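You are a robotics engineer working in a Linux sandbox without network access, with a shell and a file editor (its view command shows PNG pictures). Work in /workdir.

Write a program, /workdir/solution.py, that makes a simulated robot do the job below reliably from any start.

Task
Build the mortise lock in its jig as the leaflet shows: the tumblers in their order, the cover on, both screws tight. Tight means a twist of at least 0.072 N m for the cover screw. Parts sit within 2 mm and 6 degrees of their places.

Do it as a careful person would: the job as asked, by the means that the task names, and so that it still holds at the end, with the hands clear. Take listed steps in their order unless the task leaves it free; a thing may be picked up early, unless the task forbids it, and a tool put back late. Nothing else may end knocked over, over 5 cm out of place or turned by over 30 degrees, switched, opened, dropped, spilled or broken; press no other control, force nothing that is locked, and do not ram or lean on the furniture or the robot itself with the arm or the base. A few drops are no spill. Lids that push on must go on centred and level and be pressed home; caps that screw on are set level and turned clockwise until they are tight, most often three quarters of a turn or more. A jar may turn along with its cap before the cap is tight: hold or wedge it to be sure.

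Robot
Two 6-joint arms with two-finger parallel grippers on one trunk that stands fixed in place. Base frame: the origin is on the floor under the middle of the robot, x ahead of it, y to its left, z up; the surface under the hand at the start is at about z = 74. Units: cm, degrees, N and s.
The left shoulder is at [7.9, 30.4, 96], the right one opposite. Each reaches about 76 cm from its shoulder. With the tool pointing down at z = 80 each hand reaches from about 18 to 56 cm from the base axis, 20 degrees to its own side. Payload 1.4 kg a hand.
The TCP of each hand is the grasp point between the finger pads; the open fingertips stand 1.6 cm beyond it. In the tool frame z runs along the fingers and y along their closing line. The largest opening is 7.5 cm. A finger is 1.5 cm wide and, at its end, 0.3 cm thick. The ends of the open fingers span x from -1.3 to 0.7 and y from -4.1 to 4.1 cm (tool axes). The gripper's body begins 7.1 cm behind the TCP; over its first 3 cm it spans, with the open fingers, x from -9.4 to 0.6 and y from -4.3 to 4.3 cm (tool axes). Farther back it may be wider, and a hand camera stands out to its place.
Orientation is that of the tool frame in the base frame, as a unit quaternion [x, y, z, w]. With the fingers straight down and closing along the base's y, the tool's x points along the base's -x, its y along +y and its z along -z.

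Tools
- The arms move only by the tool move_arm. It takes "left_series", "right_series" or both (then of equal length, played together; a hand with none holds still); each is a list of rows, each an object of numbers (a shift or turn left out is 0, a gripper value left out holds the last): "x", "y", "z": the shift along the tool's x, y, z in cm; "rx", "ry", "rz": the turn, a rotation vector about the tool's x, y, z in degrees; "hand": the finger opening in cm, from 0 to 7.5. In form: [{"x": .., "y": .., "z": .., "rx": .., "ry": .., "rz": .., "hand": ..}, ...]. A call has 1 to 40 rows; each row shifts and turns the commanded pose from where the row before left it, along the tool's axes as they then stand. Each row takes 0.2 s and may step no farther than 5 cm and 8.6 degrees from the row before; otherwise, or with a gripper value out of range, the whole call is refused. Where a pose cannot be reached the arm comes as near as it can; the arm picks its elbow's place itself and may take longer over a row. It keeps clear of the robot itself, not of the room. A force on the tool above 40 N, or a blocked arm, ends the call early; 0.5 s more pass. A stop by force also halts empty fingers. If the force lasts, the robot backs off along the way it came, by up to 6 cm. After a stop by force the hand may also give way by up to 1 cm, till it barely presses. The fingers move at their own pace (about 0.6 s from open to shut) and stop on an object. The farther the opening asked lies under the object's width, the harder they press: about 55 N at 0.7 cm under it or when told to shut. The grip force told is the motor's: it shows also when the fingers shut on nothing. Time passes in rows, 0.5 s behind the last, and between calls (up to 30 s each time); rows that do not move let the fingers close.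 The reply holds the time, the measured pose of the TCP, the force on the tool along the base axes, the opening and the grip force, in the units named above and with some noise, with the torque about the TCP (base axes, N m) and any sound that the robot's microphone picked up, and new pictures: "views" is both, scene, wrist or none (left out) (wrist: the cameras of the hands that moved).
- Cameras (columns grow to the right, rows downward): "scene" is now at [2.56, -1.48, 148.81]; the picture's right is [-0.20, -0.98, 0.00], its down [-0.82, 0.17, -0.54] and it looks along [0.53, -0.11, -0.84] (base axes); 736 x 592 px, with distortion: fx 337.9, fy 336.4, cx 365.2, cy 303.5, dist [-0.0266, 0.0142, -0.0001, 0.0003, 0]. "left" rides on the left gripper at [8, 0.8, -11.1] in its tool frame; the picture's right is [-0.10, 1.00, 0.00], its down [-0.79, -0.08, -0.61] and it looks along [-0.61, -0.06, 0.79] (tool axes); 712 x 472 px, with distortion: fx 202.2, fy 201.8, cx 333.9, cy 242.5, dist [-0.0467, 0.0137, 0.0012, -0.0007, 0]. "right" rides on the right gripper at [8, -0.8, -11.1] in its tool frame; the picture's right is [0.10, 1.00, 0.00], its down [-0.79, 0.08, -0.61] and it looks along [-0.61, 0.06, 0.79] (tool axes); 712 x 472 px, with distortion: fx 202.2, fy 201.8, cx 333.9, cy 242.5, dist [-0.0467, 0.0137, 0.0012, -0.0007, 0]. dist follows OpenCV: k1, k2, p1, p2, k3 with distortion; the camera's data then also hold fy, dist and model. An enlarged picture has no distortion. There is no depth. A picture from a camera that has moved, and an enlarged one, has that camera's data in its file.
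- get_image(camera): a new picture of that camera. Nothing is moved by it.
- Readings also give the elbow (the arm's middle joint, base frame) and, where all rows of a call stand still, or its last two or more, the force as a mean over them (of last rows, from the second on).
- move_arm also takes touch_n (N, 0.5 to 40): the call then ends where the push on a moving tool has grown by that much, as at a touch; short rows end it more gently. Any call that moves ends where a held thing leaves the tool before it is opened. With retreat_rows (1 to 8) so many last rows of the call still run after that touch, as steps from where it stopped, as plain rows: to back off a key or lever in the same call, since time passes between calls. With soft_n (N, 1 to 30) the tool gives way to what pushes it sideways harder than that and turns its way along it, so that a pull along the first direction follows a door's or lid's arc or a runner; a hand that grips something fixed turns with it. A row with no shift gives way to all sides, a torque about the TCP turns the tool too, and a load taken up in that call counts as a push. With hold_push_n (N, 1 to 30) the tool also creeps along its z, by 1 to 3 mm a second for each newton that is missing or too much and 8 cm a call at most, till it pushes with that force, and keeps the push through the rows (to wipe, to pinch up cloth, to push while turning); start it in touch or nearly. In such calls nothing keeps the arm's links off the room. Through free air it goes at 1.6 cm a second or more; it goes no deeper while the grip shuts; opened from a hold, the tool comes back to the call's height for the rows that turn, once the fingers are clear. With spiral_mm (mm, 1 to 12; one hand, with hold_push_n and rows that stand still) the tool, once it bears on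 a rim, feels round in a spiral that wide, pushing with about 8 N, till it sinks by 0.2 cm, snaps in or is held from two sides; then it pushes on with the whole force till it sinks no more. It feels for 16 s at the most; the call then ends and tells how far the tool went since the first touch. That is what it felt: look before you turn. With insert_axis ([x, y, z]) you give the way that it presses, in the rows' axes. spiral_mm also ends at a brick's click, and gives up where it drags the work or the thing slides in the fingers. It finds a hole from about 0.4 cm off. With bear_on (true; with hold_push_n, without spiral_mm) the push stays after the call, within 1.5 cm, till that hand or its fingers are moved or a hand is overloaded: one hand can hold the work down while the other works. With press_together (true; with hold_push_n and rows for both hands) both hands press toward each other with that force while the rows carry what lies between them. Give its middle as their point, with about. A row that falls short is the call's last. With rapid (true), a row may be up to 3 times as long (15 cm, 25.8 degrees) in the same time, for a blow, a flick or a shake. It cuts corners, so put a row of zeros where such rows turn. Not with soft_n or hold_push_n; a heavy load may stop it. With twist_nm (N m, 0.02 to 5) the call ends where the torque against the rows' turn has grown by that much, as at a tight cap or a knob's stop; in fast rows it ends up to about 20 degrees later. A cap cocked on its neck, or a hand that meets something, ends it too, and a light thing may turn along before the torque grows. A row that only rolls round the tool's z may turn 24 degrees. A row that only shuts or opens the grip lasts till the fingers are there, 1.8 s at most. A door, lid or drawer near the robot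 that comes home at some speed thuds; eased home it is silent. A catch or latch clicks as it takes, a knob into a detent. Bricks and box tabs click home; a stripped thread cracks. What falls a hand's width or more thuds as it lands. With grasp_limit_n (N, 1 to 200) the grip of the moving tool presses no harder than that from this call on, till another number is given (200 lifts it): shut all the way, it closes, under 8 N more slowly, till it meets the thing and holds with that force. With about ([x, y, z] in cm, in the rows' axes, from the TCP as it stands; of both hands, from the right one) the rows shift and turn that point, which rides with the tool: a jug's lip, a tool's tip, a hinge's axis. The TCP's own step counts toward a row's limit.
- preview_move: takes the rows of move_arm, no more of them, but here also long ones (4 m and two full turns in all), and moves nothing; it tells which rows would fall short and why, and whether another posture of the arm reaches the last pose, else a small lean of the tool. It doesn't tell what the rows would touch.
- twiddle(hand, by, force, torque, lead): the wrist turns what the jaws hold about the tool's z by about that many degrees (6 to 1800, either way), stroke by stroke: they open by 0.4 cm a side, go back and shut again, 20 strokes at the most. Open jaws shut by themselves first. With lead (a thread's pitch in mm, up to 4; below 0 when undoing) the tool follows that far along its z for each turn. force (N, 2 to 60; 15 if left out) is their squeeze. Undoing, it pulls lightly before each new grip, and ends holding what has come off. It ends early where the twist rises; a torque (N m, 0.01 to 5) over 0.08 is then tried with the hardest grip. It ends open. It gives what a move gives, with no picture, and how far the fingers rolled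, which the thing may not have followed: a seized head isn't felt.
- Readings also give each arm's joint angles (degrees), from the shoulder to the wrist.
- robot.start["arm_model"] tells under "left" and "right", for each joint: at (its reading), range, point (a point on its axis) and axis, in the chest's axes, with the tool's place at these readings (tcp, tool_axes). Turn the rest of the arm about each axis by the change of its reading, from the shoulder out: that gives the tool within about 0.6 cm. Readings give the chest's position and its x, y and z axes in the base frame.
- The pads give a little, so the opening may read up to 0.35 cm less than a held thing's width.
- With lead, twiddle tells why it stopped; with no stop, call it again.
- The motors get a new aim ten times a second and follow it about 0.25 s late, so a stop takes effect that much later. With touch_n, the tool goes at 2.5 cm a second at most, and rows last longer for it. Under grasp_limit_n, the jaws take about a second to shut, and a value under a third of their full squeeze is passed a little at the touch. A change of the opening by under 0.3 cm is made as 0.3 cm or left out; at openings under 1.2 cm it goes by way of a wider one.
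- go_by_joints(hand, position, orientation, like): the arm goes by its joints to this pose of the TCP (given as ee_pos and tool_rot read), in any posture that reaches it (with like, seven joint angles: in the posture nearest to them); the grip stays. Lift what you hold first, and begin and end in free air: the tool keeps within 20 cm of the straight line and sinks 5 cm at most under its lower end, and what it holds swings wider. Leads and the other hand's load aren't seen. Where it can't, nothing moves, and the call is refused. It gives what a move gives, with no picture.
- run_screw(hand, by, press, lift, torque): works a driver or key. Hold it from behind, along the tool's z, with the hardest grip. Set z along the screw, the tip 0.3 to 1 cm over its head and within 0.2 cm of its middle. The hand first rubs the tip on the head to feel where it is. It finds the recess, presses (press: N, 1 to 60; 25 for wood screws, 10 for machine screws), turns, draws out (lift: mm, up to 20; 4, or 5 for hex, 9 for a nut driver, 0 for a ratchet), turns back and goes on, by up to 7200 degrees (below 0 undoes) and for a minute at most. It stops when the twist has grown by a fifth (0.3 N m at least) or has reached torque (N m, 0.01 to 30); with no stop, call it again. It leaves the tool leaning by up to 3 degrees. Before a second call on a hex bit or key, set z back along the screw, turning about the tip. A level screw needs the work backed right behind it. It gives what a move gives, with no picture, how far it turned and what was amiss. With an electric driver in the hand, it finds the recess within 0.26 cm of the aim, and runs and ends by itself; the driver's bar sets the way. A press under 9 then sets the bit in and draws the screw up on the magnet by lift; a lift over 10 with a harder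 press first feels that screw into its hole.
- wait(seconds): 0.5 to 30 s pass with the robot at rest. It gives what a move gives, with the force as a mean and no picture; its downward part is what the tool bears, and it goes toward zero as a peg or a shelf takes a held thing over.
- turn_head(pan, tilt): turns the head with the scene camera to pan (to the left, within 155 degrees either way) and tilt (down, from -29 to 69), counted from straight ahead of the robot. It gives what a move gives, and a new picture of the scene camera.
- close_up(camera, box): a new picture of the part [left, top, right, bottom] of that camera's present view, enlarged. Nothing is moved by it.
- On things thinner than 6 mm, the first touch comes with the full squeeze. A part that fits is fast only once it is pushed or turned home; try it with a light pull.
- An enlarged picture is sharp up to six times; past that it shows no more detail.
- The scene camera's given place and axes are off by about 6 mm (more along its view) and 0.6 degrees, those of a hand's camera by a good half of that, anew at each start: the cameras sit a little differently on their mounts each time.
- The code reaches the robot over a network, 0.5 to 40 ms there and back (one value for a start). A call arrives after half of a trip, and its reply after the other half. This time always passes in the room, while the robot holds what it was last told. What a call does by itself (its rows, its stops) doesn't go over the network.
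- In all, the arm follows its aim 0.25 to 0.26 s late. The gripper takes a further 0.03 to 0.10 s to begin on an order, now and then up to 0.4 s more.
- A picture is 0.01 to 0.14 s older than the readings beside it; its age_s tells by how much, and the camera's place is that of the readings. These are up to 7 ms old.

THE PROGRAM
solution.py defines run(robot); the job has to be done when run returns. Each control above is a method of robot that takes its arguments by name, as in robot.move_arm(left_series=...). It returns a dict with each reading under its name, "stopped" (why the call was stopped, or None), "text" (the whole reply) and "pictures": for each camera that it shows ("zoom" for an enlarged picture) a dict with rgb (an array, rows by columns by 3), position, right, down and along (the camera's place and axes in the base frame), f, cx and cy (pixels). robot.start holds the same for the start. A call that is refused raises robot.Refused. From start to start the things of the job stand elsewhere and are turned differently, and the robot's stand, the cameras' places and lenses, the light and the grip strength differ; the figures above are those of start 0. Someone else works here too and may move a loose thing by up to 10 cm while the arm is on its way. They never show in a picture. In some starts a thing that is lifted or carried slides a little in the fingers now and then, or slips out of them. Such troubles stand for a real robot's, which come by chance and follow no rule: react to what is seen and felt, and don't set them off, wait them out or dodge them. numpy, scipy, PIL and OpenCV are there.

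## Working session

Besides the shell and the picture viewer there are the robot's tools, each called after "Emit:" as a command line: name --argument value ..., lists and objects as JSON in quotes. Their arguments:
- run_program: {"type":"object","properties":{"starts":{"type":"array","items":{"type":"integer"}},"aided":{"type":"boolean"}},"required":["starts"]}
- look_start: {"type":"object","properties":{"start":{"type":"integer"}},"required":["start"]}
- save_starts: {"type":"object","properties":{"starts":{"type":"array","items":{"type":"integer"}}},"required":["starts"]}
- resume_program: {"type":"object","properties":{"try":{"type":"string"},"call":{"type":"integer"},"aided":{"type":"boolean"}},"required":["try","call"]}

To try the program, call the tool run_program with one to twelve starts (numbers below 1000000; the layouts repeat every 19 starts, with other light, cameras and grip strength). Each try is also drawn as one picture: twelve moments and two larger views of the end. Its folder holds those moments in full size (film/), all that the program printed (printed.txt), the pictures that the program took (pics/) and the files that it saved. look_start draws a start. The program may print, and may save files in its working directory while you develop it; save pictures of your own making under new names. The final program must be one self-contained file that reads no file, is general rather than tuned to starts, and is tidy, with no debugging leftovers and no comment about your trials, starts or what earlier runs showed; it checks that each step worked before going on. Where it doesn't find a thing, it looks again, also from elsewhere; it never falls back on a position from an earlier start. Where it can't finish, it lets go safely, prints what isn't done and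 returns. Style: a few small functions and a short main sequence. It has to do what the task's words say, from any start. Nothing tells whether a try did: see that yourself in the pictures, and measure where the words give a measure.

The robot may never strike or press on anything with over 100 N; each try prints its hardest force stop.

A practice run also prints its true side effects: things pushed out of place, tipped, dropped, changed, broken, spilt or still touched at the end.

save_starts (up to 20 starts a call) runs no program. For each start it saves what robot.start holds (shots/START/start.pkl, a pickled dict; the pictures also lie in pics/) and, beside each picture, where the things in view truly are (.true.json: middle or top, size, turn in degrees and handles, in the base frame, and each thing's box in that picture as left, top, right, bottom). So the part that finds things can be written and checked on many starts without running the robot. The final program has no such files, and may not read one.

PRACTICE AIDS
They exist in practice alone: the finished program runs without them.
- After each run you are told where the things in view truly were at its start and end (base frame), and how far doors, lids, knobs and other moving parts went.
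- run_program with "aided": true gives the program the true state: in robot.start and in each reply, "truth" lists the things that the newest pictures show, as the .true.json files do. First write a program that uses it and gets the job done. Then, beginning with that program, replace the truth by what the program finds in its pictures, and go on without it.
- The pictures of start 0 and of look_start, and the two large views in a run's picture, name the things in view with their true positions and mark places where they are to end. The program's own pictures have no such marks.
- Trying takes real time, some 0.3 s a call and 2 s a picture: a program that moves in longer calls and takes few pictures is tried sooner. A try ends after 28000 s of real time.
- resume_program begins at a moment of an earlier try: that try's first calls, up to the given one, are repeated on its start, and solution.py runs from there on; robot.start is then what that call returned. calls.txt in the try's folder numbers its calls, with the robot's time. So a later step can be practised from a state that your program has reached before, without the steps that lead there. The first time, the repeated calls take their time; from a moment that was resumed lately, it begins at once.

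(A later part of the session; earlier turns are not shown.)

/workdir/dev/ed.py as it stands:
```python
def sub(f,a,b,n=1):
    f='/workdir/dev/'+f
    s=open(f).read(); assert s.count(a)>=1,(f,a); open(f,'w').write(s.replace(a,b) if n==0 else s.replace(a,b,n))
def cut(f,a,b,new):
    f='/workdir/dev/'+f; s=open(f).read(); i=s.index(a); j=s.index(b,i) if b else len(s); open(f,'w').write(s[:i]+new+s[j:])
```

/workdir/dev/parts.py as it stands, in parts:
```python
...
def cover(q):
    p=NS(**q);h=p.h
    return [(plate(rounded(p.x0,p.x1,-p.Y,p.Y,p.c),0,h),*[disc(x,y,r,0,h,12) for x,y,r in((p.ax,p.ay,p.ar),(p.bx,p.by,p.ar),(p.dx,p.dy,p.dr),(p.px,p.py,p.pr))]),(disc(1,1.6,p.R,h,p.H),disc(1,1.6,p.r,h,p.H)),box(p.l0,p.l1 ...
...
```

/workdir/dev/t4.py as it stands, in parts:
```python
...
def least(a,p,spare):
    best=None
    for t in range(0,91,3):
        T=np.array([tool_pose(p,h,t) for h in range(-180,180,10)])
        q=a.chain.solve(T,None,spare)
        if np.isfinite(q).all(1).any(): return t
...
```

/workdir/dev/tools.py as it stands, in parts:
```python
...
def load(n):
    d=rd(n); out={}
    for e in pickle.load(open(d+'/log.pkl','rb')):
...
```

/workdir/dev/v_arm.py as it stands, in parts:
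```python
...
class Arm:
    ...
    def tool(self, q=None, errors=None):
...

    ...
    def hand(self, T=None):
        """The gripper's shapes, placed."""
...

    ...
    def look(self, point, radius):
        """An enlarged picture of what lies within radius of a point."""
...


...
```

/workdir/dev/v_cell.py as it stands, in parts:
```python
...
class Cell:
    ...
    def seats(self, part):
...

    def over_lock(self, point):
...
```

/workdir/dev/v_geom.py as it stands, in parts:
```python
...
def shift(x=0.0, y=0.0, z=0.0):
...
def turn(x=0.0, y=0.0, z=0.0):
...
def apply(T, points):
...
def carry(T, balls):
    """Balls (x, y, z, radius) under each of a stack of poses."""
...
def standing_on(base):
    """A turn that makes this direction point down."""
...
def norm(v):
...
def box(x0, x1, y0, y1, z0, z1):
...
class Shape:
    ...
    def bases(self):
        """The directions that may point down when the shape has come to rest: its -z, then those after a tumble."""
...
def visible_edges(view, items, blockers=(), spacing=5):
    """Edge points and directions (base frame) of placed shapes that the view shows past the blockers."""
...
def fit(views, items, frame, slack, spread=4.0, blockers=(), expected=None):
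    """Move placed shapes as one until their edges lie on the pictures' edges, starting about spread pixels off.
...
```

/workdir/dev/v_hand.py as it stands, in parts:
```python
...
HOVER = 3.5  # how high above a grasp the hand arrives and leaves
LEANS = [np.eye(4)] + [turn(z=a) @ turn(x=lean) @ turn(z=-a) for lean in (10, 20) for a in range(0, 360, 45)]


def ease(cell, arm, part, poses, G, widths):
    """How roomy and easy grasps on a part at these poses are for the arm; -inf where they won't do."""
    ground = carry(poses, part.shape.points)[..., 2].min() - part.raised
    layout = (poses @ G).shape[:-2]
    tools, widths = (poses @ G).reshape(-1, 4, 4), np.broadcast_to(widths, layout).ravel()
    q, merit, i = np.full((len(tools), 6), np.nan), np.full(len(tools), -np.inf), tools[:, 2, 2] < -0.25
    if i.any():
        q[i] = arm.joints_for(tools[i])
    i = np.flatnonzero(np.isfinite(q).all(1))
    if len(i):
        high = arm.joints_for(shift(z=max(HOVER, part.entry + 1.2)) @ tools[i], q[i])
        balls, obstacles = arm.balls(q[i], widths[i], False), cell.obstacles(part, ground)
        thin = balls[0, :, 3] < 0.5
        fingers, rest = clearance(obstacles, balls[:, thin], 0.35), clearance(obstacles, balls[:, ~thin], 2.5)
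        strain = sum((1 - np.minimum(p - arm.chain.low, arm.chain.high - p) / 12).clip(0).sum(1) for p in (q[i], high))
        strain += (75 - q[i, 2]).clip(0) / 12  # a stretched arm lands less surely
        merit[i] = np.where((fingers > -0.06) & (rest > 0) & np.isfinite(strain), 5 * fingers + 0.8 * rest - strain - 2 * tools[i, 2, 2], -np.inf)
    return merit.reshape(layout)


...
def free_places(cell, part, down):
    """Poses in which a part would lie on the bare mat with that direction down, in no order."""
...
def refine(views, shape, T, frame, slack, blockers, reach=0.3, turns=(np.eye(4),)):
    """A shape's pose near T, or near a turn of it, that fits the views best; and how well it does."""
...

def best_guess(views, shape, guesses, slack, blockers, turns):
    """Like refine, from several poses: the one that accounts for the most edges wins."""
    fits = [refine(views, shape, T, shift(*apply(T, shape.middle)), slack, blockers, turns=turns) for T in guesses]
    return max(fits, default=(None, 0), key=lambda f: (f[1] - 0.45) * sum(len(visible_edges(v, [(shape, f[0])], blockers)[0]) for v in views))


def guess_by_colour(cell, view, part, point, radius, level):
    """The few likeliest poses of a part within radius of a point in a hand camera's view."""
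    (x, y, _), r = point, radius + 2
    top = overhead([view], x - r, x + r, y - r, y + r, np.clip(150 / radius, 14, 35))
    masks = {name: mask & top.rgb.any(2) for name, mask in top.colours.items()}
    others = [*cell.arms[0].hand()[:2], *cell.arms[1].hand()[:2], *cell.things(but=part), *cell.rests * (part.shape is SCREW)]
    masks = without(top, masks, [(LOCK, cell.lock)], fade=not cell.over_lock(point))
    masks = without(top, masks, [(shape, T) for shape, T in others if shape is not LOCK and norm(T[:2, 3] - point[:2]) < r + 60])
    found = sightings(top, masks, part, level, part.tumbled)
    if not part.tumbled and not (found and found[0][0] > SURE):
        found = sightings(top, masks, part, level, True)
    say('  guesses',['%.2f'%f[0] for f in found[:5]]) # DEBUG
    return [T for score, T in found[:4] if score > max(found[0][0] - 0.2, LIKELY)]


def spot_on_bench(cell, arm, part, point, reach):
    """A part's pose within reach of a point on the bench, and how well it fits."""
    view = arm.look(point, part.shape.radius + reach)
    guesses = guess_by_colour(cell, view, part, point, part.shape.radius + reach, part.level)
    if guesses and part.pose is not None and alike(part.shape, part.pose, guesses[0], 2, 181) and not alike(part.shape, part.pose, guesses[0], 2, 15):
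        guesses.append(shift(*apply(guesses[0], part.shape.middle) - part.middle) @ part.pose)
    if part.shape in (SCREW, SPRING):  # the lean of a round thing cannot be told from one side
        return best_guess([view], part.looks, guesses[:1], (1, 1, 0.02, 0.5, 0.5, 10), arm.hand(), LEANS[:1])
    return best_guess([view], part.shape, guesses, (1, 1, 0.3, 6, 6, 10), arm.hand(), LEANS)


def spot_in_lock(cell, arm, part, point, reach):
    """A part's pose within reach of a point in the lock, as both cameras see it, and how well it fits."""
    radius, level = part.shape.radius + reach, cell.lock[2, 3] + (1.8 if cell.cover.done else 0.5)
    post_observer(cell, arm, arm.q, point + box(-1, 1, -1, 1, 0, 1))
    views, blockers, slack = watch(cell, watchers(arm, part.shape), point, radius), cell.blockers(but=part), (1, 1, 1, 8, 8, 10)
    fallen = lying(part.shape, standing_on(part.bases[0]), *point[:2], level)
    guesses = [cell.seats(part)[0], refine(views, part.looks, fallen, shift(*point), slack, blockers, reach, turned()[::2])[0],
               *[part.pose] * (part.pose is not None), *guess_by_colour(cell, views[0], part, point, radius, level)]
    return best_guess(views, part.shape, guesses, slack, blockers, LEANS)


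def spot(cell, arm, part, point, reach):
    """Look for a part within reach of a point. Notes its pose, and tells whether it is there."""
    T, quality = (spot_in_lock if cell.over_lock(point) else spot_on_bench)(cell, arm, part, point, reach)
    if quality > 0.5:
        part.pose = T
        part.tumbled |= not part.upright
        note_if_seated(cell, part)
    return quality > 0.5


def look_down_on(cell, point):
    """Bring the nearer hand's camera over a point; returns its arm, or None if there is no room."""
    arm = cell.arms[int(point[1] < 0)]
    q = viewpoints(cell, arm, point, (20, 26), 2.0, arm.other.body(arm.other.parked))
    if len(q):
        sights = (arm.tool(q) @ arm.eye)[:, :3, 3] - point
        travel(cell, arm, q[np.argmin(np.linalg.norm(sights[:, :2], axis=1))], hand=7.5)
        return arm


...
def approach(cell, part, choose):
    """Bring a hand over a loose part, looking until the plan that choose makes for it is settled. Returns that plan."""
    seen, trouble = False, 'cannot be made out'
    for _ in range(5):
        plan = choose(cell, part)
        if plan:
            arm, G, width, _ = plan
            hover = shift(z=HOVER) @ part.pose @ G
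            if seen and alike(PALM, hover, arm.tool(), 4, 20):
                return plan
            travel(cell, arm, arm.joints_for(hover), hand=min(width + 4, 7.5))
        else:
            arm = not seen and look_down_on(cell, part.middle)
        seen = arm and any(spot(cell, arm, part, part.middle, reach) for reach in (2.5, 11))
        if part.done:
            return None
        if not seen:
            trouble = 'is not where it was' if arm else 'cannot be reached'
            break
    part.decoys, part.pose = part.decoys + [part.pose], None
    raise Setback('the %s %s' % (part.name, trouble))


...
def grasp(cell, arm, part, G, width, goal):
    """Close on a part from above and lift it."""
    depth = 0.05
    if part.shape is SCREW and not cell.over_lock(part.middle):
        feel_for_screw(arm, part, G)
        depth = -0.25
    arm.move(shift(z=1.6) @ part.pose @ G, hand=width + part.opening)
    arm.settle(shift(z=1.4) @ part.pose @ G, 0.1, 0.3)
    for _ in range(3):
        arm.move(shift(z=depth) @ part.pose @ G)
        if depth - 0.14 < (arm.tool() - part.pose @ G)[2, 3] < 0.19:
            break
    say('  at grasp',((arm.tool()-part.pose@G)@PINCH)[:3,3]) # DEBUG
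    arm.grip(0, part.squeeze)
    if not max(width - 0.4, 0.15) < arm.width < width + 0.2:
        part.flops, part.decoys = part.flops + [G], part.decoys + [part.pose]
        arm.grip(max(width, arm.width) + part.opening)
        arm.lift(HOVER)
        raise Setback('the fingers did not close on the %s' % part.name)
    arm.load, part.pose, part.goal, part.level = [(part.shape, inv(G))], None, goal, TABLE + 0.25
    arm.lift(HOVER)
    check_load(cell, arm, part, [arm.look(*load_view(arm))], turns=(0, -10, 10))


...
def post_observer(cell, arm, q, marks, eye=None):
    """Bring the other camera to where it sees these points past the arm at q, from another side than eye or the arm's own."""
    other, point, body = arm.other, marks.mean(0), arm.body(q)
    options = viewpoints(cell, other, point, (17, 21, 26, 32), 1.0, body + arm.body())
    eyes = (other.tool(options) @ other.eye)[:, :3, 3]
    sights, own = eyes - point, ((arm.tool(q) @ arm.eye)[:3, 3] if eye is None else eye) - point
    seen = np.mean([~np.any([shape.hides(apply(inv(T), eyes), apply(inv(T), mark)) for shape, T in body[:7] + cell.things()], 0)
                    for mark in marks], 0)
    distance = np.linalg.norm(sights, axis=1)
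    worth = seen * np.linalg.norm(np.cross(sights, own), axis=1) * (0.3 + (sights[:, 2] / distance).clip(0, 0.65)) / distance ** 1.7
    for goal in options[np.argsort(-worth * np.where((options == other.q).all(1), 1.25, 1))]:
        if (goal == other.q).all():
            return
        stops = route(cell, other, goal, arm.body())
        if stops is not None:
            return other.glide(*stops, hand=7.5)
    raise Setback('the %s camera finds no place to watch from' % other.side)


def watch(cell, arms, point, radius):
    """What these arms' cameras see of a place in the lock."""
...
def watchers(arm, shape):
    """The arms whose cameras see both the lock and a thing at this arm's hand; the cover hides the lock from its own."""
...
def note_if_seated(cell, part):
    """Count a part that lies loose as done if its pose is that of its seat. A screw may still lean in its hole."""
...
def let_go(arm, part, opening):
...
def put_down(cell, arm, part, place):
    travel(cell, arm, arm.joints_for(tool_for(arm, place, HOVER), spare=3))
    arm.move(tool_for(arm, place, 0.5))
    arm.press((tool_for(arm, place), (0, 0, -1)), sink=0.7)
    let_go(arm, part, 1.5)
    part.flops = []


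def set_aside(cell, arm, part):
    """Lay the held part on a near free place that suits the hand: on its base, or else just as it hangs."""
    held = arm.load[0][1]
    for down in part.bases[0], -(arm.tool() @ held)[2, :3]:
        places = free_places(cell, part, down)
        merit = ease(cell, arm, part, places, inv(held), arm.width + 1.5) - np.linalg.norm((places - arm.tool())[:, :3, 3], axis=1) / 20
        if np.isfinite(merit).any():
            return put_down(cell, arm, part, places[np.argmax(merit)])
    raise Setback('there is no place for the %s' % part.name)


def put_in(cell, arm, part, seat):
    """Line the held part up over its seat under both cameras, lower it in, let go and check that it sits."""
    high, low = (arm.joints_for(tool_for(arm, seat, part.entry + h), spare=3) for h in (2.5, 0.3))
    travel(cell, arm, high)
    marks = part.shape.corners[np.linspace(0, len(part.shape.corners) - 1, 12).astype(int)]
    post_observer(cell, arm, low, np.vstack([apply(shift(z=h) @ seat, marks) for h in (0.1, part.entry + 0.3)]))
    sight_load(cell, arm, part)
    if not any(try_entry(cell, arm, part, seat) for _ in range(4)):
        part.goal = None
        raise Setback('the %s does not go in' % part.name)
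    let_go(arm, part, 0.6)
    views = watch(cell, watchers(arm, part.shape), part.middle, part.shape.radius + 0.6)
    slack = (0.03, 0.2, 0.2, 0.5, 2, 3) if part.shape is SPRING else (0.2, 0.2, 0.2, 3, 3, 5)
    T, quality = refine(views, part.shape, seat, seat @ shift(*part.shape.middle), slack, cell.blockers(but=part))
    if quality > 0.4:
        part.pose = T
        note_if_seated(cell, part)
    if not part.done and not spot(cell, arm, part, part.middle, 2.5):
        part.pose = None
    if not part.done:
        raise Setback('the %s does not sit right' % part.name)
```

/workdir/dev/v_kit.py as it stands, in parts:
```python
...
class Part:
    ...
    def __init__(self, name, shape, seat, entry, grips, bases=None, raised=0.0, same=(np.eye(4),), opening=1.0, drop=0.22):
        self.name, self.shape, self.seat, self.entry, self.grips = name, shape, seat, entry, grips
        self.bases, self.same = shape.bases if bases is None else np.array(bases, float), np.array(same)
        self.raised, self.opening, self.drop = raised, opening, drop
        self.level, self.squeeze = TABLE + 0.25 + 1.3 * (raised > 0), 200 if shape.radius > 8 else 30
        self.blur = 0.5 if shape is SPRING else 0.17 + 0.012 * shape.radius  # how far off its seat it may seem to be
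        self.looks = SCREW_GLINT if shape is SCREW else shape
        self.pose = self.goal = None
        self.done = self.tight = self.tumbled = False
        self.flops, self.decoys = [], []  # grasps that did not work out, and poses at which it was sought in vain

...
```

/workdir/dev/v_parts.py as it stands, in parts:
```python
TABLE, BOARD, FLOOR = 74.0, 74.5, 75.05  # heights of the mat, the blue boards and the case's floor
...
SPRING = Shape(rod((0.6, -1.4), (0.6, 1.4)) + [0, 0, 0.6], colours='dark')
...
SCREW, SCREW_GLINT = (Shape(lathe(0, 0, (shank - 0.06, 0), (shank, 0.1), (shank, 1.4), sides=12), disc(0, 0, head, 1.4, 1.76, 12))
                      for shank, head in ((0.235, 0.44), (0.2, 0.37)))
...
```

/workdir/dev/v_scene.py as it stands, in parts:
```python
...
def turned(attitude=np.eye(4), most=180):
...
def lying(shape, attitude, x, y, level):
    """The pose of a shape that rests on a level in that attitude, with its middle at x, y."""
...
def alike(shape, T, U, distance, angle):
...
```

```bash
cd /workdir/dev; cat > /tmp/e1.py <<'EOF'
from ed import *
sub('v_hand.py',"(17, 21, 26, 32)","(17, 21, 26, 32, 39)")
sub('v_hand.py',"""LEANS = [np.eye(4)] + [turn(z=a) @ turn(x=lean) @ turn(z=-a) for lean in (10, 20) for a in range(0, 360, 45)]
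""","""LEANS = [np.eye(4)] + [turn(z=a) @ turn(x=lean) @ turn(z=-a) for lean in (10, 20) for a in range(0, 360, 45)]
LEANS += [turn(z=-10), turn(z=10)]
""")
cut('v_hand.py',"def spot_on_bench","def look_down_on",'''def spot_on_bench(cell, arm, part, point, reach):
    """A part's pose within reach of a point on the bench, or None. The longer it is sought, the less well it need fit."""
    view = arm.look(point, part.shape.radius + reach)
    guesses = guess_by_colour(cell, view, part, point, part.shape.radius + reach, part.level)
    if guesses and part.pose is not None and alike(part.shape, part.pose, guesses[0], 2, 181) and not alike(part.shape, part.pose, guesses[0], 2, 15):
        guesses.append(shift(*apply(guesses[0], part.shape.middle) - part.middle) @ part.pose)
    if part.shape in (SCREW, SPRING):  # the lean of a round thing cannot be told from one side
        return best_guess([view], part.looks, guesses[:1], (1, 1, 0.02, 0.5, 0.5, 10), arm.hand(), LEANS[:1], 0.5)
    return best_guess([view], part.shape, guesses, (1, 1, 0.3, 6, 6, 10), arm.hand(), LEANS, max(0.72 - 0.1 * len(part.decoys), 0.5))


def spot_in_lock(cell, arm, part, point, reach):
    """A part's pose within reach of a point in the lock, as both cameras see it, or None."""
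    radius, level = part.shape.radius + reach, cell.lock[2, 3] + (1.8 if cell.cover.done else 0.5)
    post_observer(cell, arm, arm.q, point + box(-1, 1, -1, 1, 0, 1))
    views, blockers, slack = watch(cell, watchers(arm, part.shape), point, radius), cell.blockers(but=part), (1, 1, 1, 8, 8, 10)
    fallen = lying(part.shape, standing_on(part.bases[0]), *point[:2], level)
    guesses = [cell.seats(part)[0], refine(views, part.looks, fallen, shift(*point), slack, blockers, reach, turned()[::2])[0],
               *[part.pose] * (part.pose is not None), *guess_by_colour(cell, views[0], part, point, radius, level)]
    return best_guess(views, part.shape, guesses, slack, blockers, LEANS, 0.5)


def spot(cell, arm, part, point, reach):
    """Look for a part within reach of a point. Notes its pose, and tells whether it is there."""
    T = (spot_in_lock if cell.over_lock(point) else spot_on_bench)(cell, arm, part, point, reach)
    if T is not None:
        part.pose = T
        part.tumbled |= not part.upright
        note_if_seated(cell, part)
    return T is not None


''')
cut('v_hand.py',"def best_guess","def guess_by_colour",'''def best_guess(views, shape, guesses, slack, blockers, turns, least):
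    """Of the poses refined from several guesses, the one that accounts for the most edges; None if it fits less well than least."""
    def merit(T, quality):
        return (quality - 0.45) * sum(len(visible_edges(view, [(shape, T)], blockers)[0]) for view in views)
    fits = [refine(views, shape, T, shift(*apply(T, shape.middle)), slack, blockers, turns=turns) for T in guesses]
    T, quality = max(fits, default=(None, 0), key=lambda f: merit(*f))
    return T if quality > least else None


''')
sub('v_hand.py','''    seen, trouble = False, 'cannot be made out'
    for _ in range(5):
        plan = choose(cell, part)
''','''    plan, planned_for, seen, trouble = None, None, False, 'cannot be made out'
    for looks in range(5):
        if looks < 2 or not plan or not alike(part.shape, planned_for, part.pose, 1, 10):
            plan, planned_for = choose(cell, part), part.pose
''')
sub('v_hand.py',"arm.load, part.pose, part.goal, part.level = [(part.shape, inv(G))], None, goal, TABLE + 0.25",
"arm.load, part.origin, part.pose, part.goal = [(part.shape, inv(G))], part.pose, None, goal")
sub('v_hand.py',"""    let_go(arm, part, 1.5)
    part.flops = []
""","""    let_go(arm, part, part.opening)
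""")
cut('v_hand.py',"def set_aside","def put_in",'''def set_aside(cell, arm, part):
    """Lay the held part back where it came from, or else on a near free place: on its base, or just as it hangs."""
    held = arm.load[0][1]
    part.flops.append(inv(held))
    choices = [free_places(cell, part, down) for down in (part.bases[0], -(arm.tool() @ held)[2, :3])]
    for places in [part.origin[None]] * (not cell.over_lock(part.origin[:3, 3])) + choices:
        merit = ease(cell, arm, part, places, inv(held), arm.width + 0.4) - np.linalg.norm((places - arm.tool())[:, :3, 3], axis=1) / 20
        if np.isfinite(merit).any():
            return put_down(cell, arm, part, places[np.argmax(merit)])
    put_down(cell, arm, part, part.origin)


''')
sub('v_kit.py',"self.pose = self.goal = None","self.pose = self.origin = self.goal = None")
EOF
PYTHONPATH=$PYTHONPATH:. python3 /tmp/e1.py; grep -n "level" v_hand.py v_job.py v_cell.py v_kit.py | cut -c1-170
```

```text
v_hand.py:136:def guess_by_colour(cell, view, part, point, radius, level):
v_hand.py:144:    found = sightings(top, masks, part, level, part.tumbled)
v_hand.py:146:        found = sightings(top, masks, part, level, True)
v_hand.py:154:    guesses = guess_by_colour(cell, view, part, point, part.shape.radius + reach, part.level)
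v_hand.py:164:    radius, level = part.shape.radius + reach, cell.lock[2, 3] + (1.8 if cell.cover.done else 0.5)
v_hand.py:167:    fallen = lying(part.shape, standing_on(part.bases[0]), *point[:2], level)
v_hand.py:169:               *[part.pose] * (part.pose is not None), *guess_by_colour(cell, views[0], part, point, radius, level)]
v_hand.py:229:    """Touch the ground beside a screw, and put the screw on that level along the line on which it was seen."""
v_cell.py:140:            found = sightings(top, free, part, part.level, part.tumbled or least == LIKELY)
v_kit.py:19:        self.level, self.squeeze = TABLE + 0.25 + 1.3 * (raised > 0), 200 if shape.radius > 8 else 30
```

```bash
cd /workdir/dev; cat > /tmp/e1.py <<'EOF'
from ed import *
sub('v_hand.py',"arm.load, part.origin, part.pose, part.goal = [(part.shape, inv(G))], part.pose, None, goal",
"arm.load, part.origin, part.goal = [(part.shape, inv(G))], part.pose, goal\n    part.pose, part.level = None, TABLE + 0.25")
sub('v_hand.py',"""    let_go(arm, part, part.opening)
""","""    let_go(arm, part, part.opening)
    part.level = apply(place, part.shape.corners)[:, 2].min()
""")
sub('v_hand.py',"ground = carry(poses, part.shape.points)[..., 2].min() - part.raised","ground = carry(poses, part.shape.points)[..., 2].min(initial=np.inf) - part.raised")
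EOF
PYTHONPATH=$PYTHONPATH:. python3 /tmp/e1.py; (python3 t7.py 19 20 21 22 23 24 25 > /tmp/o1.txt 2>&1 &  python3 t7.py 26 27 28 29 30 31 32 > /tmp/o2.txt 2>&1; wait); cat /tmp/o1.txt /tmp/o2.txt
```

```text
19 22s motor l e58 0s; spring rr 2s; deadbolt rr 1s; left screw rr 4s; right screw rr 2s; drv right h-0 t42 d3.5
20 28s UNCOVER ('right', array([ 42., -54.])); switch r^r 1s; brass tumbler rr 4s; right screw rr 7s; drv right h-0 t30 d3.5
21 28s switch rr 2s; motor lr 4s; latch ll 2s; spring ll 3s; rocker lr 6s; deadbolt rr 1s; cover ll 2s; left screw rr 3s; drv right h-0 t66 d5.0
22 19s spring ll 2s; rocker l^l^ll 10s; cover r e58 1s; drv right h-0 t42 d3.5
23 19s motor rr 3s; latch l e57 0s; spring ll 3s; follower ll 4s; deadbolt rr 2s; left screw rr 3s; drv right h-0 t45 d5.0
24 18s latch rr 2s; spring lr 2s; rocker rr 4s; left screw rr 3s; right screw rr 2s; drv right h-0 t57 d5.0
25 14s spring ll 3s; left screw rl 3s; drv right h-0 t51 d5.0
26 17s latch ll 3s; spring ll 4s; cover r e56 1s; drv right h-0 t45 d5.0
27 22s latch rr 4s; spring rr 3s; right screw rr 3s; drv right h-0 t45 d5.0
28 31s UNCOVER ('left', array([57., 45.])); motor lr 5s; spring rl 3s; follower lr 6s; brass tumbler MISSING 0s; left screw rl 6s; right screw lr 3s; drv right h-0 t63 d5.0
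Traceback (most recent call last):
  File "/workdir/dev/t7.py", line 22, in <module>
    c=stocked(s); out=[]; t0=time.time()
  File "/workdir/dev/t7.py", line 17, in stocked
    take_stock(c)
    ~~~~~~~~~~^^^
  File "v_cell", line 129, in take_stock
  File "v_cell", line 119, in find_fixtures
alld.Setback: the rack is not to be seen
```

```bash
cd /workdir/dev; python3 t7.py 30 31 32; ./m x_log x_log2
```

```text
30 24s motor ll 2s; latch ll 1s; spring ll 1s; rocker ll 6s; right screw  NONE [67.  2.] 7s; drv right h-0 t48 d3.5
31 21s motor lr 2s; spring lr 2s; cam lr 6s; rocker lr 4s; left screw rr 3s; drv right h-0 t51 d5.0
32 16s motor l e48 2s; latch l e60 0s; spring lr 1s; follower rr 2s; rocker lr 5s; left screw rr 3s; drv right h-0 t66 d5.0
```

Emit:
run_program --starts '[96,98,84,85,86,87]'

```text
start 96: the program ran to its end; ended at 317 s after 200 calls; force stops 0; side effects: none; picture: runs/054_start96/film.png
truly, at the start (base frame, cm): latch bolt middle [48.7, 18.3, 74.8], turned -23.0 degrees; bolt spring middle [38.0, 20.1, 75.1], turned -90.0 degrees; spindle follower middle [19.9, 17.3, 75.1], turned 12.0 degrees; return rocker middle [27.7, 37.3, 74.7], turned 41.0 degrees; throw cam middle [40.2, 26.3, 75.2], turned -89.0 degrees; clutch motor middle [34.2, 16.3, 75.2], turned -132.0 degrees; deadbolt middle [38.5, -27.8, 75.2], turned 180.0 degrees; brass tumbler middle [28.7, -31.5, 75.4], turned -90.0 degrees; black tumbler middle [28.7, -37.0, 75.4], turned -90.0 degrees; steel tumbler middle [28.7, -26.0, 75.5], turned -90.0 degrees; bolt switch middle [19.3, -36.7, 74.7], turned -123.0 degrees; mortise cover middle [25.6, -16.8, 76.2], turned 112.0 degrees; cover screw middle [29.0, -41.4, 74.9], turned -76.0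 degrees; cover screw middle [44.9, -23.7, 74.3], turned -163.0 degrees; electric cross screwdriver middle [54.7, -28.1, 89.9], turned -56.0 degrees; way bar (green end pushed in: it drives in; red: o middle [54.3, -28.3, 84.8], slid to 0.5 (shut -0.5, open 0.5)
truly, at the end (base frame, cm): latch bolt middle [48.7, 18.3, 74.8], turned -23.0 degrees; bolt spring middle [38.0, 20.1, 75.1], turned -90.0 degrees; spindle follower middle [19.9, 17.3, 75.1], turned 12.0 degrees; return rocker middle [27.7, 37.3, 74.7], turned 41.0 degrees; throw cam middle [40.2, 26.3, 75.2], turned -89.0 degrees; clutch motor middle [34.2, 16.3, 75.2], turned -132.0 degrees; deadbolt middle [38.5, -27.8, 75.2], turned 180.0 degrees; brass tumbler middle [28.7, -31.5, 75.4], turned -90.0 degrees; black tumbler middle [28.7, -37.0, 75.4], turned -90.0 degrees; steel tumbler middle [28.6, -26.0, 75.4], turned -90.0 degrees; bolt switch middle [19.3, -36.7, 74.7], turned -123.0 degrees; mortise cover middle [34.4, -53.4, 74.7], turned -170.0 degrees; cover screw middle [29.0, -41.4, 74.8], turned -129.0 degrees; cover screw middle [44.9, -23.7, 74.3], turned -163.0 degrees; bolt parts board middle [33.0, -33.0, 74.8], turned -90.0 degrees
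truly, parts that move: way bar (green end pushed in: it drives in; red: o slides from -5 (shut) to 5 (open) mm: 5 at the start, 5 to 5 on the way, 5 at the end
Setback: the switch is not where it was
Setback: the switch is not where it was
Setback: the switch is not where it was
Setback: the switch is not where it was
Setback: the switch is not where it was
Setback: the switch is not where it was
Setback: the switch is not where it was
Setback: the switch is not where it was
Setback: the switch is not where it was
Giving up: the switch is not where it was
Not done: fit the switch, fit the motor, fit the latch, fit the spring, fit the follower, fit the cam, fit the rocker, fit the deadbolt, fit the brass tumbler, fit the black tumbler, fit the steel tumbler, fit the cover, fit the left screw, fit the right screw, tighten the left screw, tighten the right screw

start 98: the program ran to its end; ended at 1763 s after 992 calls; force stops 5, the hardest at 42 N; side effects: mortise tools power is still touched; picture: runs/054_start98/film.png
truly, at the start (base frame, cm): latch bolt middle [35.6, 38.1, 74.8], turned -95.0 degrees; bolt spring middle [45.3, 19.8, 75.1], turned -89.0 degrees; spindle follower middle [42.4, 28.4, 75.6], turned -12.0 degrees; return rocker middle [42.6, 9.4, 74.6], turned -7.0 degrees; throw cam middle [37.5, 6.0, 74.7], turned 109.0 degrees; clutch motor middle [47.9, 38.1, 74.7], turned 1.0 degrees; deadbolt middle [47.4, -24.5, 75.2], turned 46.0 degrees; brass tumbler middle [35.7, -31.5, 75.4], turned -90.0 degrees; black tumbler middle [35.7, -37.0, 75.4], turned -90.0 degrees; steel tumbler middle [35.7, -26.0, 75.4], turned -90.0 degrees; bolt switch middle [43.9, -51.3, 74.7], turned -45.0 degrees; mortise cover middle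 [33.2, -12.6, 76.1], turned 65.0 degrees; cover screw middle [29.7, -28.4, 74.6], turned 134.0 degrees; cover screw middle [36.6, -50.7, 74.3], turned -23.0 degrees; cover plate rest middle [36.4, -5.6, 74.7], turned -105.0 degrees; bolt parts board middle [40.0, -33.0, 74.8], turned -90.0 degrees
truly, at the end (base frame, cm): latch bolt middle [48.1, 0.8, 75.8], turned -91.0 degrees; bolt spring middle [53.7, 0.8, 75.7], turned -91.0 degrees; spindle follower middle [51.5, -2.2, 75.9], turned -90.0 degrees; return rocker middle [53.8, -5.1, 75.8], turned -90.0 degrees; throw cam middle [48.0, -6.6, 75.8], turned -91.0 degrees; clutch motor middle [47.8, -2.8, 75.7], turned -90.0 degrees; deadbolt middle [49.0, -9.6, 75.8], turned -90.0 degrees; brass tumbler middle [50.8, -9.6, 75.5], turned -92.0 degrees; black tumbler middle [50.8, -9.6, 75.8], turned -91.0 degrees; steel tumbler middle [50.8, -9.6, 76.1], turned -90.0 degrees; bolt switch middle [49.2, -12.4, 75.7], turned -91.0 degrees; mortise cover middle [50.5, -5.0, 77.4], turned -90.0 degrees; cover screw middle [46.7, 2.9, 76.4], turned -119.0 degrees; cover screw middle [54.3, -12.8, 76.4], turned -124.0 degrees; electric cross screwdriver middle [52.2, -31.9, 98.1], turned -109.0 degrees; way bar (green end pushed in: it drives in; red: o middle [51.4, -30.9, 93.2], slid to 0.5 (shut -0.5, open 0.5)
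truly, parts that move: way bar (green end pushed in: it drives in; red: o slides from -5 (shut) to 5 (open) mm: 5 at the start, 5 to 5 on the way, 5 at the end; electric cross screwdriver shaft turns from 0 (shut) to 360 (open) degrees: 0 at the start, 0 to 0 on the way, 0 at the end
Setback: the left arm was stopped: stopped in row 8 (left hand): the held thing left the tool; the commanded pose is now the measured one
The follower has slipped out.
Setback: the steel tumbler is not in the fingers
Setback: the steel tumbler is not in the fingers
Setback: the right arm was stopped: stopped in row 2 (right hand): the force on the tool passed its limit at 40 N (the readings are from after the stop); the commanded pose is now the measured one
Setback: the fingers did not close on the left screw
Setback: the right arm was stopped: stopped in row 32 (right hand): the held thing left the tool; the commanded pose is now the measured one
The right screw has slipped out.
Setback: the right arm was stopped: stopped in row 2 (right hand): the force on the tool passed its limit at 40 N (the readings are from after the stop); the commanded pose is now the measured one
Setback: the right arm was stopped: stopped in row 2 (right hand): the force on the tool passed its limit at 40 N (the readings are from after the stop); the commanded pose is now the measured one
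Setback: the right arm was stopped: stopped in row 5 (right hand): the force on the tool passed its limit at 42 N (the readings are from after the stop); the commanded pose is now the measured one
Setback: the right arm was stopped: stopped in row 6 (right hand): the force on the tool passed its limit at 41 N (the readings are from after the stop); the commanded pose is now the measured one
Setback: the bit is not to be seen
Setback: the bit is not to be seen
Setback: the bit is not to be seen
Setback: the bit is not to be seen
Setback: the bit is not to be seen
Setback: the bit is not to be seen
Setback: the bit is not to be seen
Setback: the bit is not to be seen
Setback: the bit is not to be seen
Giving up: the bit is not to be seen
Setback: the driver is not in the fingers
Setback: the driver is not in the fingers
Setback: the driver is not in the fingers
Setback: the driver is not in the fingers
Setback: the driver is not in the fingers
Setback: the driver is not in the fingers
Setback: the driver is not in the fingers
Setback: the driver is not in the fingers
Setback: the driver is not in the fingers
The hands are not clear: the driver is not in the fingers
Not done: tighten the right screw

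start 84: the program ran to its end; ended at 1588 s after 873 calls; force stops 3, the hardest at 40 N; side effects: none; picture: runs/054_start84/film.png
truly, at the start (base frame, cm): latch bolt middle [45.6, 18.3, 75.2], turned 78.0 degrees; bolt spring middle [43.0, 10.1, 75.1], turned -90.0 degrees; spindle follower middle [29.3, 28.1, 75.1], turned 61.0 degrees; return rocker middle [30.2, -1.0, 74.7], turned -160.0 degrees; throw cam middle [50.3, 8.0, 74.7], turned -117.0 degrees; clutch motor middle [33.2, 6.7, 75.2], turned -12.0 degrees; deadbolt middle [44.4, -46.0, 75.2], turned 96.0 degrees; brass tumbler middle [34.0, -42.8, 75.4], turned -89.0 degrees; black tumbler middle [34.1, -48.3, 75.4], turned -89.0 degrees; steel tumbler middle [33.9, -37.3, 75.4], turned -89.0 degrees; bolt switch middle [48.5, -59.0, 74.7], turned -52.0 degrees; mortise cover middle [26.1, -23.2, 75.7], turned -91.0 degrees; cover screw middle [24.5, -41.7, 74.3], turned -163.0 degrees; cover screw middle [44.9, -66.4, 74.3], turned 73.0 degrees; bolt parts board middle [38.3, -44.2, 74.8], turned -89.0 degrees; electric cross screwdriver middle [57.8, -42.8, 89.9], turned -54.0 degrees
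truly, at the end (base frame, cm): latch bolt middle [43.1, -9.1, 75.8], turned -90.0 degrees; bolt spring middle [48.6, -9.1, 75.7], turned 90.0 degrees; spindle follower middle [46.5, -12.2, 75.9], turned -89.0 degrees; return rocker middle [48.9, -15.1, 75.8], turned -90.0 degrees; throw cam middle [43.1, -16.5, 75.8], turned -90.0 degrees; clutch motor middle [42.8, -12.8, 75.7], turned -91.0 degrees; deadbolt middle [44.0, -19.5, 75.8], turned -90.0 degrees; steel tumbler middle [45.8, -19.6, 76.1], turned -91.0 degrees; mortise cover middle [45.5, -15.0, 77.4], turned -90.0 degrees; bolt parts board middle [38.3, -44.2, 74.8], turned -89.0 degrees
truly, parts that move: way bar (green end pushed in: it drives in; red: o slides from -5 (shut) to 5 (open) mm: 5 at the start, 5 to 5 on the way, 5 at the end; electric cross screwdriver shaft turns from 0 (shut) to 360 (open) degrees: 0 at the start, 0 to 0 on the way, 0 at the end
Setback: the spring does not go in
Setback: the fingers did not close on the spring
Setback: the spring does not go in
Setback: the right arm was stopped: stopped in row 2 (right hand): the force on the tool passed its limit at 40 N (the readings are from after the stop); the commanded pose is now the measured one
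Setback: the right arm was stopped: stopped in row 2 (right hand): the force on the tool passed its limit at 40 N (the readings are from after the stop); the commanded pose is now the measured one
Setback: the right arm was stopped: stopped in row 2 (right hand): the force on the tool passed its limit at 40 N (the readings are from after the stop); the commanded pose is now the measured one
The lock is built.

start 85: the program ran to its end; ended at 1514 s after 790 calls; force stops 0; side effects: mortise tools tipped; mortise tools power is still touched; picture: runs/054_start85/film.png
truly, at the start (base frame, cm): latch bolt middle [59.2, 31.9, 75.1], turned -99.0 degrees; bolt spring middle [55.2, 18.2, 75.1], turned -106.0 degrees; spindle follower middle [43.7, 16.7, 75.6], turned 128.0 degrees; return rocker middle [35.2, 32.0, 74.7], turned -117.0 degrees; throw cam middle [35.2, 26.8, 74.7], turned -109.0 degrees; clutch motor middle [42.6, 44.3, 74.7], turned 160.0 degrees; deadbolt middle [53.0, -52.0, 74.8], turned 95.0 degrees; black tumbler middle [38.7, -37.0, 75.4], turned -90.0 degrees; steel tumbler middle [38.7, -26.0, 75.5], turned -90.0 degrees; bolt switch middle [52.7, -35.9, 75.2], turned 6.0 degrees; mortise cover middle [36.6, -27.1, 76.3], turned -98.0 degrees; cover screw middle [28.5, -38.5, 74.3], turned -171.0 degrees; cover screw middle [44.4, -57.9, 74.3], turned -119.0 degrees; cover plate rest middle [36.5, -5.0, 74.7], turned -90.0 degrees; bolt parts board middle [43.0, -33.0, 74.8], turned -90.0 degrees; mortise case middle [50.3, -5.0, 76.0], turned -90.0 degrees
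truly, at the end (base frame, cm): latch bolt middle [48.7, 0.8, 76.1], turned -92.0 degrees; spindle follower middle [52.0, -2.3, 76.6], turned -92.0 degrees; return rocker middle [54.3, -5.3, 76.8], turned -92.0 degrees; throw cam middle [48.5, -6.5, 76.3], turned -91.0 degrees; clutch motor middle [48.3, -2.8, 76.1], turned -91.0 degrees; deadbolt middle [49.3, -9.6, 76.4], turned -92.0 degrees; black tumbler middle [51.1, -9.7, 76.6], turned -91.0 degrees; bolt switch middle [49.4, -12.4, 76.4], turned -92.0 degrees; mortise cover middle [50.7, -5.0, 78.0], turned -92.0 degrees; cover screw middle [54.4, -13.0, 77.5], turned 113.0 degrees; cover screw middle [47.3, 3.0, 76.5], turned -69.0 degrees; electric cross screwdriver middle [54.6, -12.7, 94.1], turned -78.0 degrees; way bar (green end pushed in: it drives in; red: o middle [54.1, -12.8, 89.1], slid to 0.5 (shut -0.5, open 0.5); electric cross screwdriver shaft middle [54.5, -12.7, 83.7], turned to -7577.1 degrees (shut 0.0, open 360.0); cross screwdriver middle [55.8, -14.6, 78.7], turned -95.0 degrees; tool block middle [61.7, -9.1, 77.9], turned -80.0 degrees
truly, parts that move: way bar (green end pushed in: it drives in; red: o slides from -5 (shut) to 5 (open) mm: 5 at the start, 5 to 5 on the way, 5 at the end; electric cross screwdriver shaft turns from 0 (shut) to 360 (open) degrees: 0.2 at the start, -7577.1 to 0.2 on the way, -7577.1 at the end
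Setback: the right arm was stopped: stopped in row 6 (right hand): the arm was blocked; the commanded pose is now the measured one
Setback: the bit is not to be seen
Setback: the bit is not to be seen
Setback: the left camera has lost the lock
Setback: the left camera has lost the lock
Setback: the bit is not to be seen
Setback: the left camera has lost the lock
Setback: the left camera has lost the lock
Setback: the left camera has lost the lock
Giving up: the left camera has lost the lock
Setback: the right arm cannot reach there
Setback: the right arm cannot reach there
Setback: the right arm cannot reach there
Setback: the right arm cannot reach there
Setback: the right arm cannot reach there
Setback: the right arm cannot reach there
Setback: the right arm cannot reach there
Setback: the right arm cannot reach there
Setback: the right arm cannot reach there
The hands are not clear: the right arm cannot reach there
Not done: tighten the right screw

start 86: the program ran to its end; ended at 1597 s after 891 calls; force stops 0; side effects: none; picture: runs/054_start86/film.png
truly, at the start (base frame, cm): latch bolt middle [50.2, 38.4, 75.0], turned 105.0 degrees; bolt spring middle [50.3, 22.9, 75.1], turned -99.0 degrees; spindle follower middle [38.2, 9.2, 75.1], turned 25.0 degrees; return rocker middle [37.1, 26.7, 75.2], turned -166.0 degrees; throw cam middle [63.9, 26.9, 74.7], turned -13.0 degrees; clutch motor middle [56.1, 19.0, 75.0], turned 118.0 degrees; deadbolt middle [37.2, -47.8, 75.1], turned -99.0 degrees; brass tumbler middle [44.4, -34.5, 75.4], turned -103.0 degrees; black tumbler middle [43.1, -39.9, 75.4], turned -103.0 degrees; steel tumbler middle [45.7, -29.2, 75.4], turned -103.0 degrees; bolt switch middle [32.8, -41.1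, 74.7], turned 174.0 degrees; mortise cover middle [40.5, -10.3, 76.0], turned -73.0 degrees; cover screw middle [58.3, -38.1, 74.7], turned 2.0 degrees; latch parts board middle [46.2, 26.0, 74.5], turned -99.0 degrees; bolt parts board middle [48.3, -37.0, 74.8], turned -103.0 degrees
truly, at the end (base frame, cm): latch bolt middle [53.0, 0.7, 75.8], turned -89.0 degrees; bolt spring middle [58.7, 0.7, 75.7], turned -90.0 degrees; spindle follower middle [56.5, -2.2, 75.9], turned -90.0 degrees; return rocker middle [58.9, -5.1, 75.8], turned -89.0 degrees; deadbolt middle [53.9, -9.7, 75.8], turned -90.0 degrees; steel tumbler middle [55.8, -9.6, 76.1], turned -90.0 degrees; mortise cover middle [55.5, -5.1, 77.4], turned -90.0 degrees; cover screw middle [59.3, -12.8, 76.8], turned 178.0 degrees
truly, parts that move: way bar (green end pushed in: it drives in; red: o slides from -5 (shut) to 5 (open) mm: 5 at the start, 5 to 5 on the way, 5 at the end; electric cross screwdriver shaft turns from 0 (shut) to 360 (open) degrees: 0 at the start, 0 to 0 on the way, 0 at the end
Setback: the motor does not go in
Setback: the follower does not sit right
Setback: the fingers did not close on the left screw
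Setback: the fingers did not close on the left screw
Setback: the fingers did not close on the left screw
Setback: the fingers did not close on the left screw
Setback: the fingers did not close on the left screw
Setback: the fingers did not close on the left screw
Setback: the left screw cannot be made out
Setback: the fingers did not close on the right screw
Setback: the fingers did not close on the right screw
Setback: the fingers did not close on the right screw
Setback: the driver cannot be reached
Setback: the driver cannot be reached
Setback: the driver cannot be reached
Setback: the driver cannot be reached
Setback: the driver cannot be reached
Setback: the driver cannot be reached
Setback: the driver cannot be reached
Setback: the driver cannot be reached
Setback: the driver cannot be reached
Giving up: the driver cannot be reached
Not done: tighten the left screw, tighten the right screw

start 87: the program ran to its end; ended at 1342 s after 732 calls; force stops 0; side effects: none; picture: runs/054_start87/film.png
truly, at the start (base frame, cm): latch bolt middle [42.5, 51.5, 74.8], turned 70.0 degrees; bolt spring middle [47.0, 27.7, 75.1], turned -88.0 degrees; spindle follower middle [56.8, 33.5, 75.1], turned -38.0 degrees; return rocker middle [53.0, 25.2, 75.2], turned 142.0 degrees; throw cam middle [29.6, 32.8, 74.7], turned 82.0 degrees; clutch motor middle [44.3, 44.3, 74.7], turned 75.0 degrees; deadbolt middle [46.7, -15.4, 75.2], turned -75.0 degrees; brass tumbler middle [38.1, -23.7, 75.4], turned -85.0 degrees; black tumbler middle [38.6, -29.2, 75.4], turned -85.0 degrees; steel tumbler middle [37.6, -18.2, 75.4], turned -85.0 degrees; bolt switch middle [37.3, -40.4, 74.7], turned 146.0 degrees; mortise cover middle [34.7, 7.1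, 76.2], turned 74.0 degrees; cover screw middle [28.1, -10.0, 74.3], turned 141.0 degrees; latch parts board middle [42.5, 29.9, 74.5], turned -88.0 degrees; bolt parts board middle [42.5, -24.8, 74.8], turned -85.0 degrees; cross screwdriver middle [64.7, -30.2, 84.1], turned -74.0 degrees
truly, at the end (base frame, cm): latch bolt middle [48.0, 10.7, 75.8], turned -90.0 degrees; spindle follower middle [51.5, 7.8, 75.9], turned -89.0 degrees; throw cam middle [48.1, 3.5, 75.8], turned -86.0 degrees; clutch motor middle [47.8, 7.2, 75.7], turned -90.0 degrees; deadbolt middle [49.0, 0.4, 75.8], turned -90.0 degrees; brass tumbler middle [50.9, 0.3, 75.5], turned -89.0 degrees; black tumbler middle [50.9, 0.3, 75.8], turned -89.0 degrees; steel tumbler middle [50.9, 0.3, 76.1], turned -89.0 degrees; mortise cover middle [50.5, 5.0, 77.4], turned -90.0 degrees; cover screw middle [65.9, -39.6, 74.3], turned -9.0 degrees; cover screw middle [46.7, 12.9, 76.8], turned 161.0 degrees
truly, parts that move: way bar (green end pushed in: it drives in; red: o slides from -5 (shut) to 5 (open) mm: 5 at the start, 5 to 5 on the way, 5 at the end; electric cross screwdriver shaft turns from 0 (shut) to 360 (open) degrees: 0 at the start, 0 to 2.7 on the way, 2.6 at the end
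Setback: the right screw is not where it was
Setback: the right screw is not where it was
Setback: the right screw cannot be reached
Setback: the right screw is not where it was
Setback: the right screw is not where it was
Setback: the right screw is not where it was
Setback: the right screw is not where it was
Setback: the right camera finds no place to watch from
Setback: the right camera finds no place to watch from
Giving up: the right camera finds no place to watch from
Not done: fit the right screw, tighten the left screw, tighten the right screw
```

```bash
cd /workdir/dev; ./lg 054_start84 "^left\|^right\| lock 0\|refine\|noted\|guesses\|seated True\|grip" | sed -n '/=== spring/,/=== follower/p' | cut -c1-220 | head -90
```

```text
157 ===== spring
157 choose_move spring right w 2.8 pick h90 t24 place h-30 t24 e106
161 seated False [-5.75 19.77 -.43 1.09 -.86 -.68]
161 spot spring True [42.24 10.46 75.23] yaw 179 down [.02 .02 -1. ]
161 choose_move spring right w 1.2 pick h-1 t19 place h-0 t18 e82
163 seated False [-5.31 19.67 -.77 .06 .6 -.42]
163 spot spring True [42.68 10.36 74.89] yaw -0 down [.01 -. -1. ]
163 choose_move spring right w 2.8 pick h90 t36 place h-90 t36 e120
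165 seated False [-5.72 20.21 -.81 -1.65 -.76 -1.57]
165 spot spring True [42.27 10.89 74.85] yaw 178 down [.01 -.03 -1. ]
165 choose_move spring left w 1.2 pick h-2 t37 place h-0 t36 e65
168 seated False [-4.77 19.15 -.97 .38 -.11 3.25]
168 spot spring True [43.22 9.84 74.69] yaw -177 down [. .01 -1. ]
168 choose_move spring left w 1.2 pick h3 t42 place h-0 t42 e73
171 settle 12,-14,15 2,-6,-11
174 at grasp [.35 -.14 .39]
179 post_observer h49 t45 [-3. -30. 24.] own [-14. 1. 4.]
183 settle 36,-29,69 19,-14,42
185 settle 
188 seated False [-.23 .17 .89 .43 3.49 3.01]
191 seated False [-. -.06 .92 1.35 2.89 -.75]
194 seated False [-.11 -.14 .77 1.34 -.52 -1.04]
197 seated False [.15 -.15 .72 .34 .96 .85]
199 settle -4,-14,47
203 settle 3,-7,50 3,-11,50
206 seated False [-.16 -.05 .82 -.48 -.62 .26]
209 seated False [-.14 -.08 .77 .6 -.82 -.23]
212 seated False [-.15 -.09 .81 .45 -1.38 .09]
215 seated False [-.16 -.11 .81 .31 -.61 .34]
222 settle -2,-30,67 -12,-16,39 -10,-17,22 45,-29,118 -13,-3,29 -10,-11,20
232 settle -17,19,2 -3,-13,36 8,-25,51 -6,12,0 2,-1,33 10,-15,56 -10,-3,-2 4,-15,29
235 seated False [-.21 -.39 .86 .33 -.28 -.12]
238 seated False [-.21 -.36 .83 .56 -.96 -.15]
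241 seated False [-.2 -.38 .78 .87 -1.07 -.18]
244 seated False [.07 -.36 .86 -.22 -2.31 .59]
251 settle 49,-13,116 44,-29,111 35,-31,110 37,-32,107 -15,16,-11 -18,-4,-16
257 settle -10,11,-7 -15,6,-8 -3,9,-4 3,-8,21
260 seated False [.12 .02 .68 -.38 .29 .56]
263 seated False [.15 -. .75 -.08 -2.26 .39]
266 seated False [.26 -.03 .69 .02 -.31 2.41]
269 seated False [ .34 -.11 .22 .41 -10.51 2.97]
270 put_in:1620 < deliver:1785 < shift_part:1802 < fit_part:1817 < persist:1836 Setback('the spring does not go in')
277 choose_move spring right w 1.2 pick h3 t32 place h-0 t30 e98
280 seated False [-2.81 19.62 -1.25 -.24 2.55 .62]
280 spot spring True [45.18 10.31 74.41] yaw 1 down [.04 . -1. ]
280 choose_move spring right w 1.2 pick h1 t39 place h-0 t42 e112
283 settle 13,-3,18 4,-0,21
286 at grasp [.39 .65 1.05]
289 grasp:1473 < shift_part:1801 < fit_part:1817 < persist:1836 Setback('the fingers did not close on the spring')
289 choose_move spring right w 1.2 pick h1 t39 place h-0 t42 e112
291 seated False [-5.18 19.14 -.23 -52.48 79.35 54.29]
291 spot spring True [42.81 9.83 75.43] yaw 70 down [1. -.03 .01]
291 choose_move spring left w 1.2 pick h69 t-30 place h-19 t46 e142
294 seated False [-5.17 19.27 -1.06 .1 .09 -3.25]
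294 spot spring True [42.82 9.96 74.6 ] yaw 177 down [-. . -1.]
294 choose_move spring right w 2.8 pick h87 t36 place h-50 t36 e121
297 seated False [-5.54 21.82 -1.05 1.15 -1.71 -2.86]
297 spot spring True [42.45 12.51 74.61] yaw -3 down [-.03 -.02 -1. ]
297 choose_move spring left w 1.2 pick h-3 t38 place h-0 t36 e65
300 seated False [-4.32 19.06 -1. -.11 1.71 -1.89]
300 spot spring True [43.67 9.74 74.66] yaw -2 down [.03 . -1. ]
300 choose_move spring left w 1.2 pick h-2 t40 place h-0 t42 e73
305 settle 43,-40,15 18,-24,18 5,-16,16 2,1,1
307 at grasp [.21 -.12 .17]
312 post_observer h50 t30 [-. -31. 23.] own [-14. 1. 5.]
319 settle 48,-28,59 29,-6,43 21,-28,35 -7,7,19 5,-15,53
329 settle 15,-10,28 14,-7,36 0,-5,43 5,4,12 17,-17,51 8,-19,48 -2,-11,42 4,-6,38
332 seated False [.02 .09 .51 .09 -.29 .07]
335 seated False [-.22 .07 .53 .72 1.06 -.71]
338 seated False [.06 .02 .48 1. -.83 .57]
341 seated False [.07 -.02 .43 .9 -.1 -.12]
345 settle -13,-20,58 -23,4,22 -2,-12,42
354 settle 20,-5,48 17,-20,49 0,-9,41 9,-19,39 -5,12,2 18,-20,48 2,-6,41
357 seated False [-.11 -.1 .93 -1.2 4.21 .44]
360 seated False [.34 -.22 1.03 2.92 2.81 -3.13]
363 seated False [.16 -.31 .84 .31 -.42 .31]
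366 seated False [.17 -.13 .78 .93 -1.18 1.02]
369 settle -26,12,19 -5,-0,25
375 settle -4,-11,27 4,-26,43 -2,-2,23 4,-1,19
378 seated False [.28 -.09 .74 -.36 .15 .81]
381 seated False [.31 -.19 .67 -.6 1.66 .62]
384 seated False [.36 -.4 .61 -1.05 -1.78 .48]
387 seated False [.19 -.34 .48 -.9 -3.84 .78]
391 settle -4,-39,54 -4,-25,42 -2,-13,33
395 settle 17,-10,41 13,-10,44
398 seated False [.1 -.24 1.26 -1.12 1.09 1.59]
401 seated False [.34 -.09 .58 -.66 -2.34 1.06]
404 seated False [.34 -.19 .57 -.66 -2.74 1.06]
407 seated False [.35 -.15 .68 -.58 -2.8 .28]
408 put_in:1620 < deliver:1785 < shift_part:1802 < fit_part:1817 < persist:1836 Setback('the spring does not go in')
```

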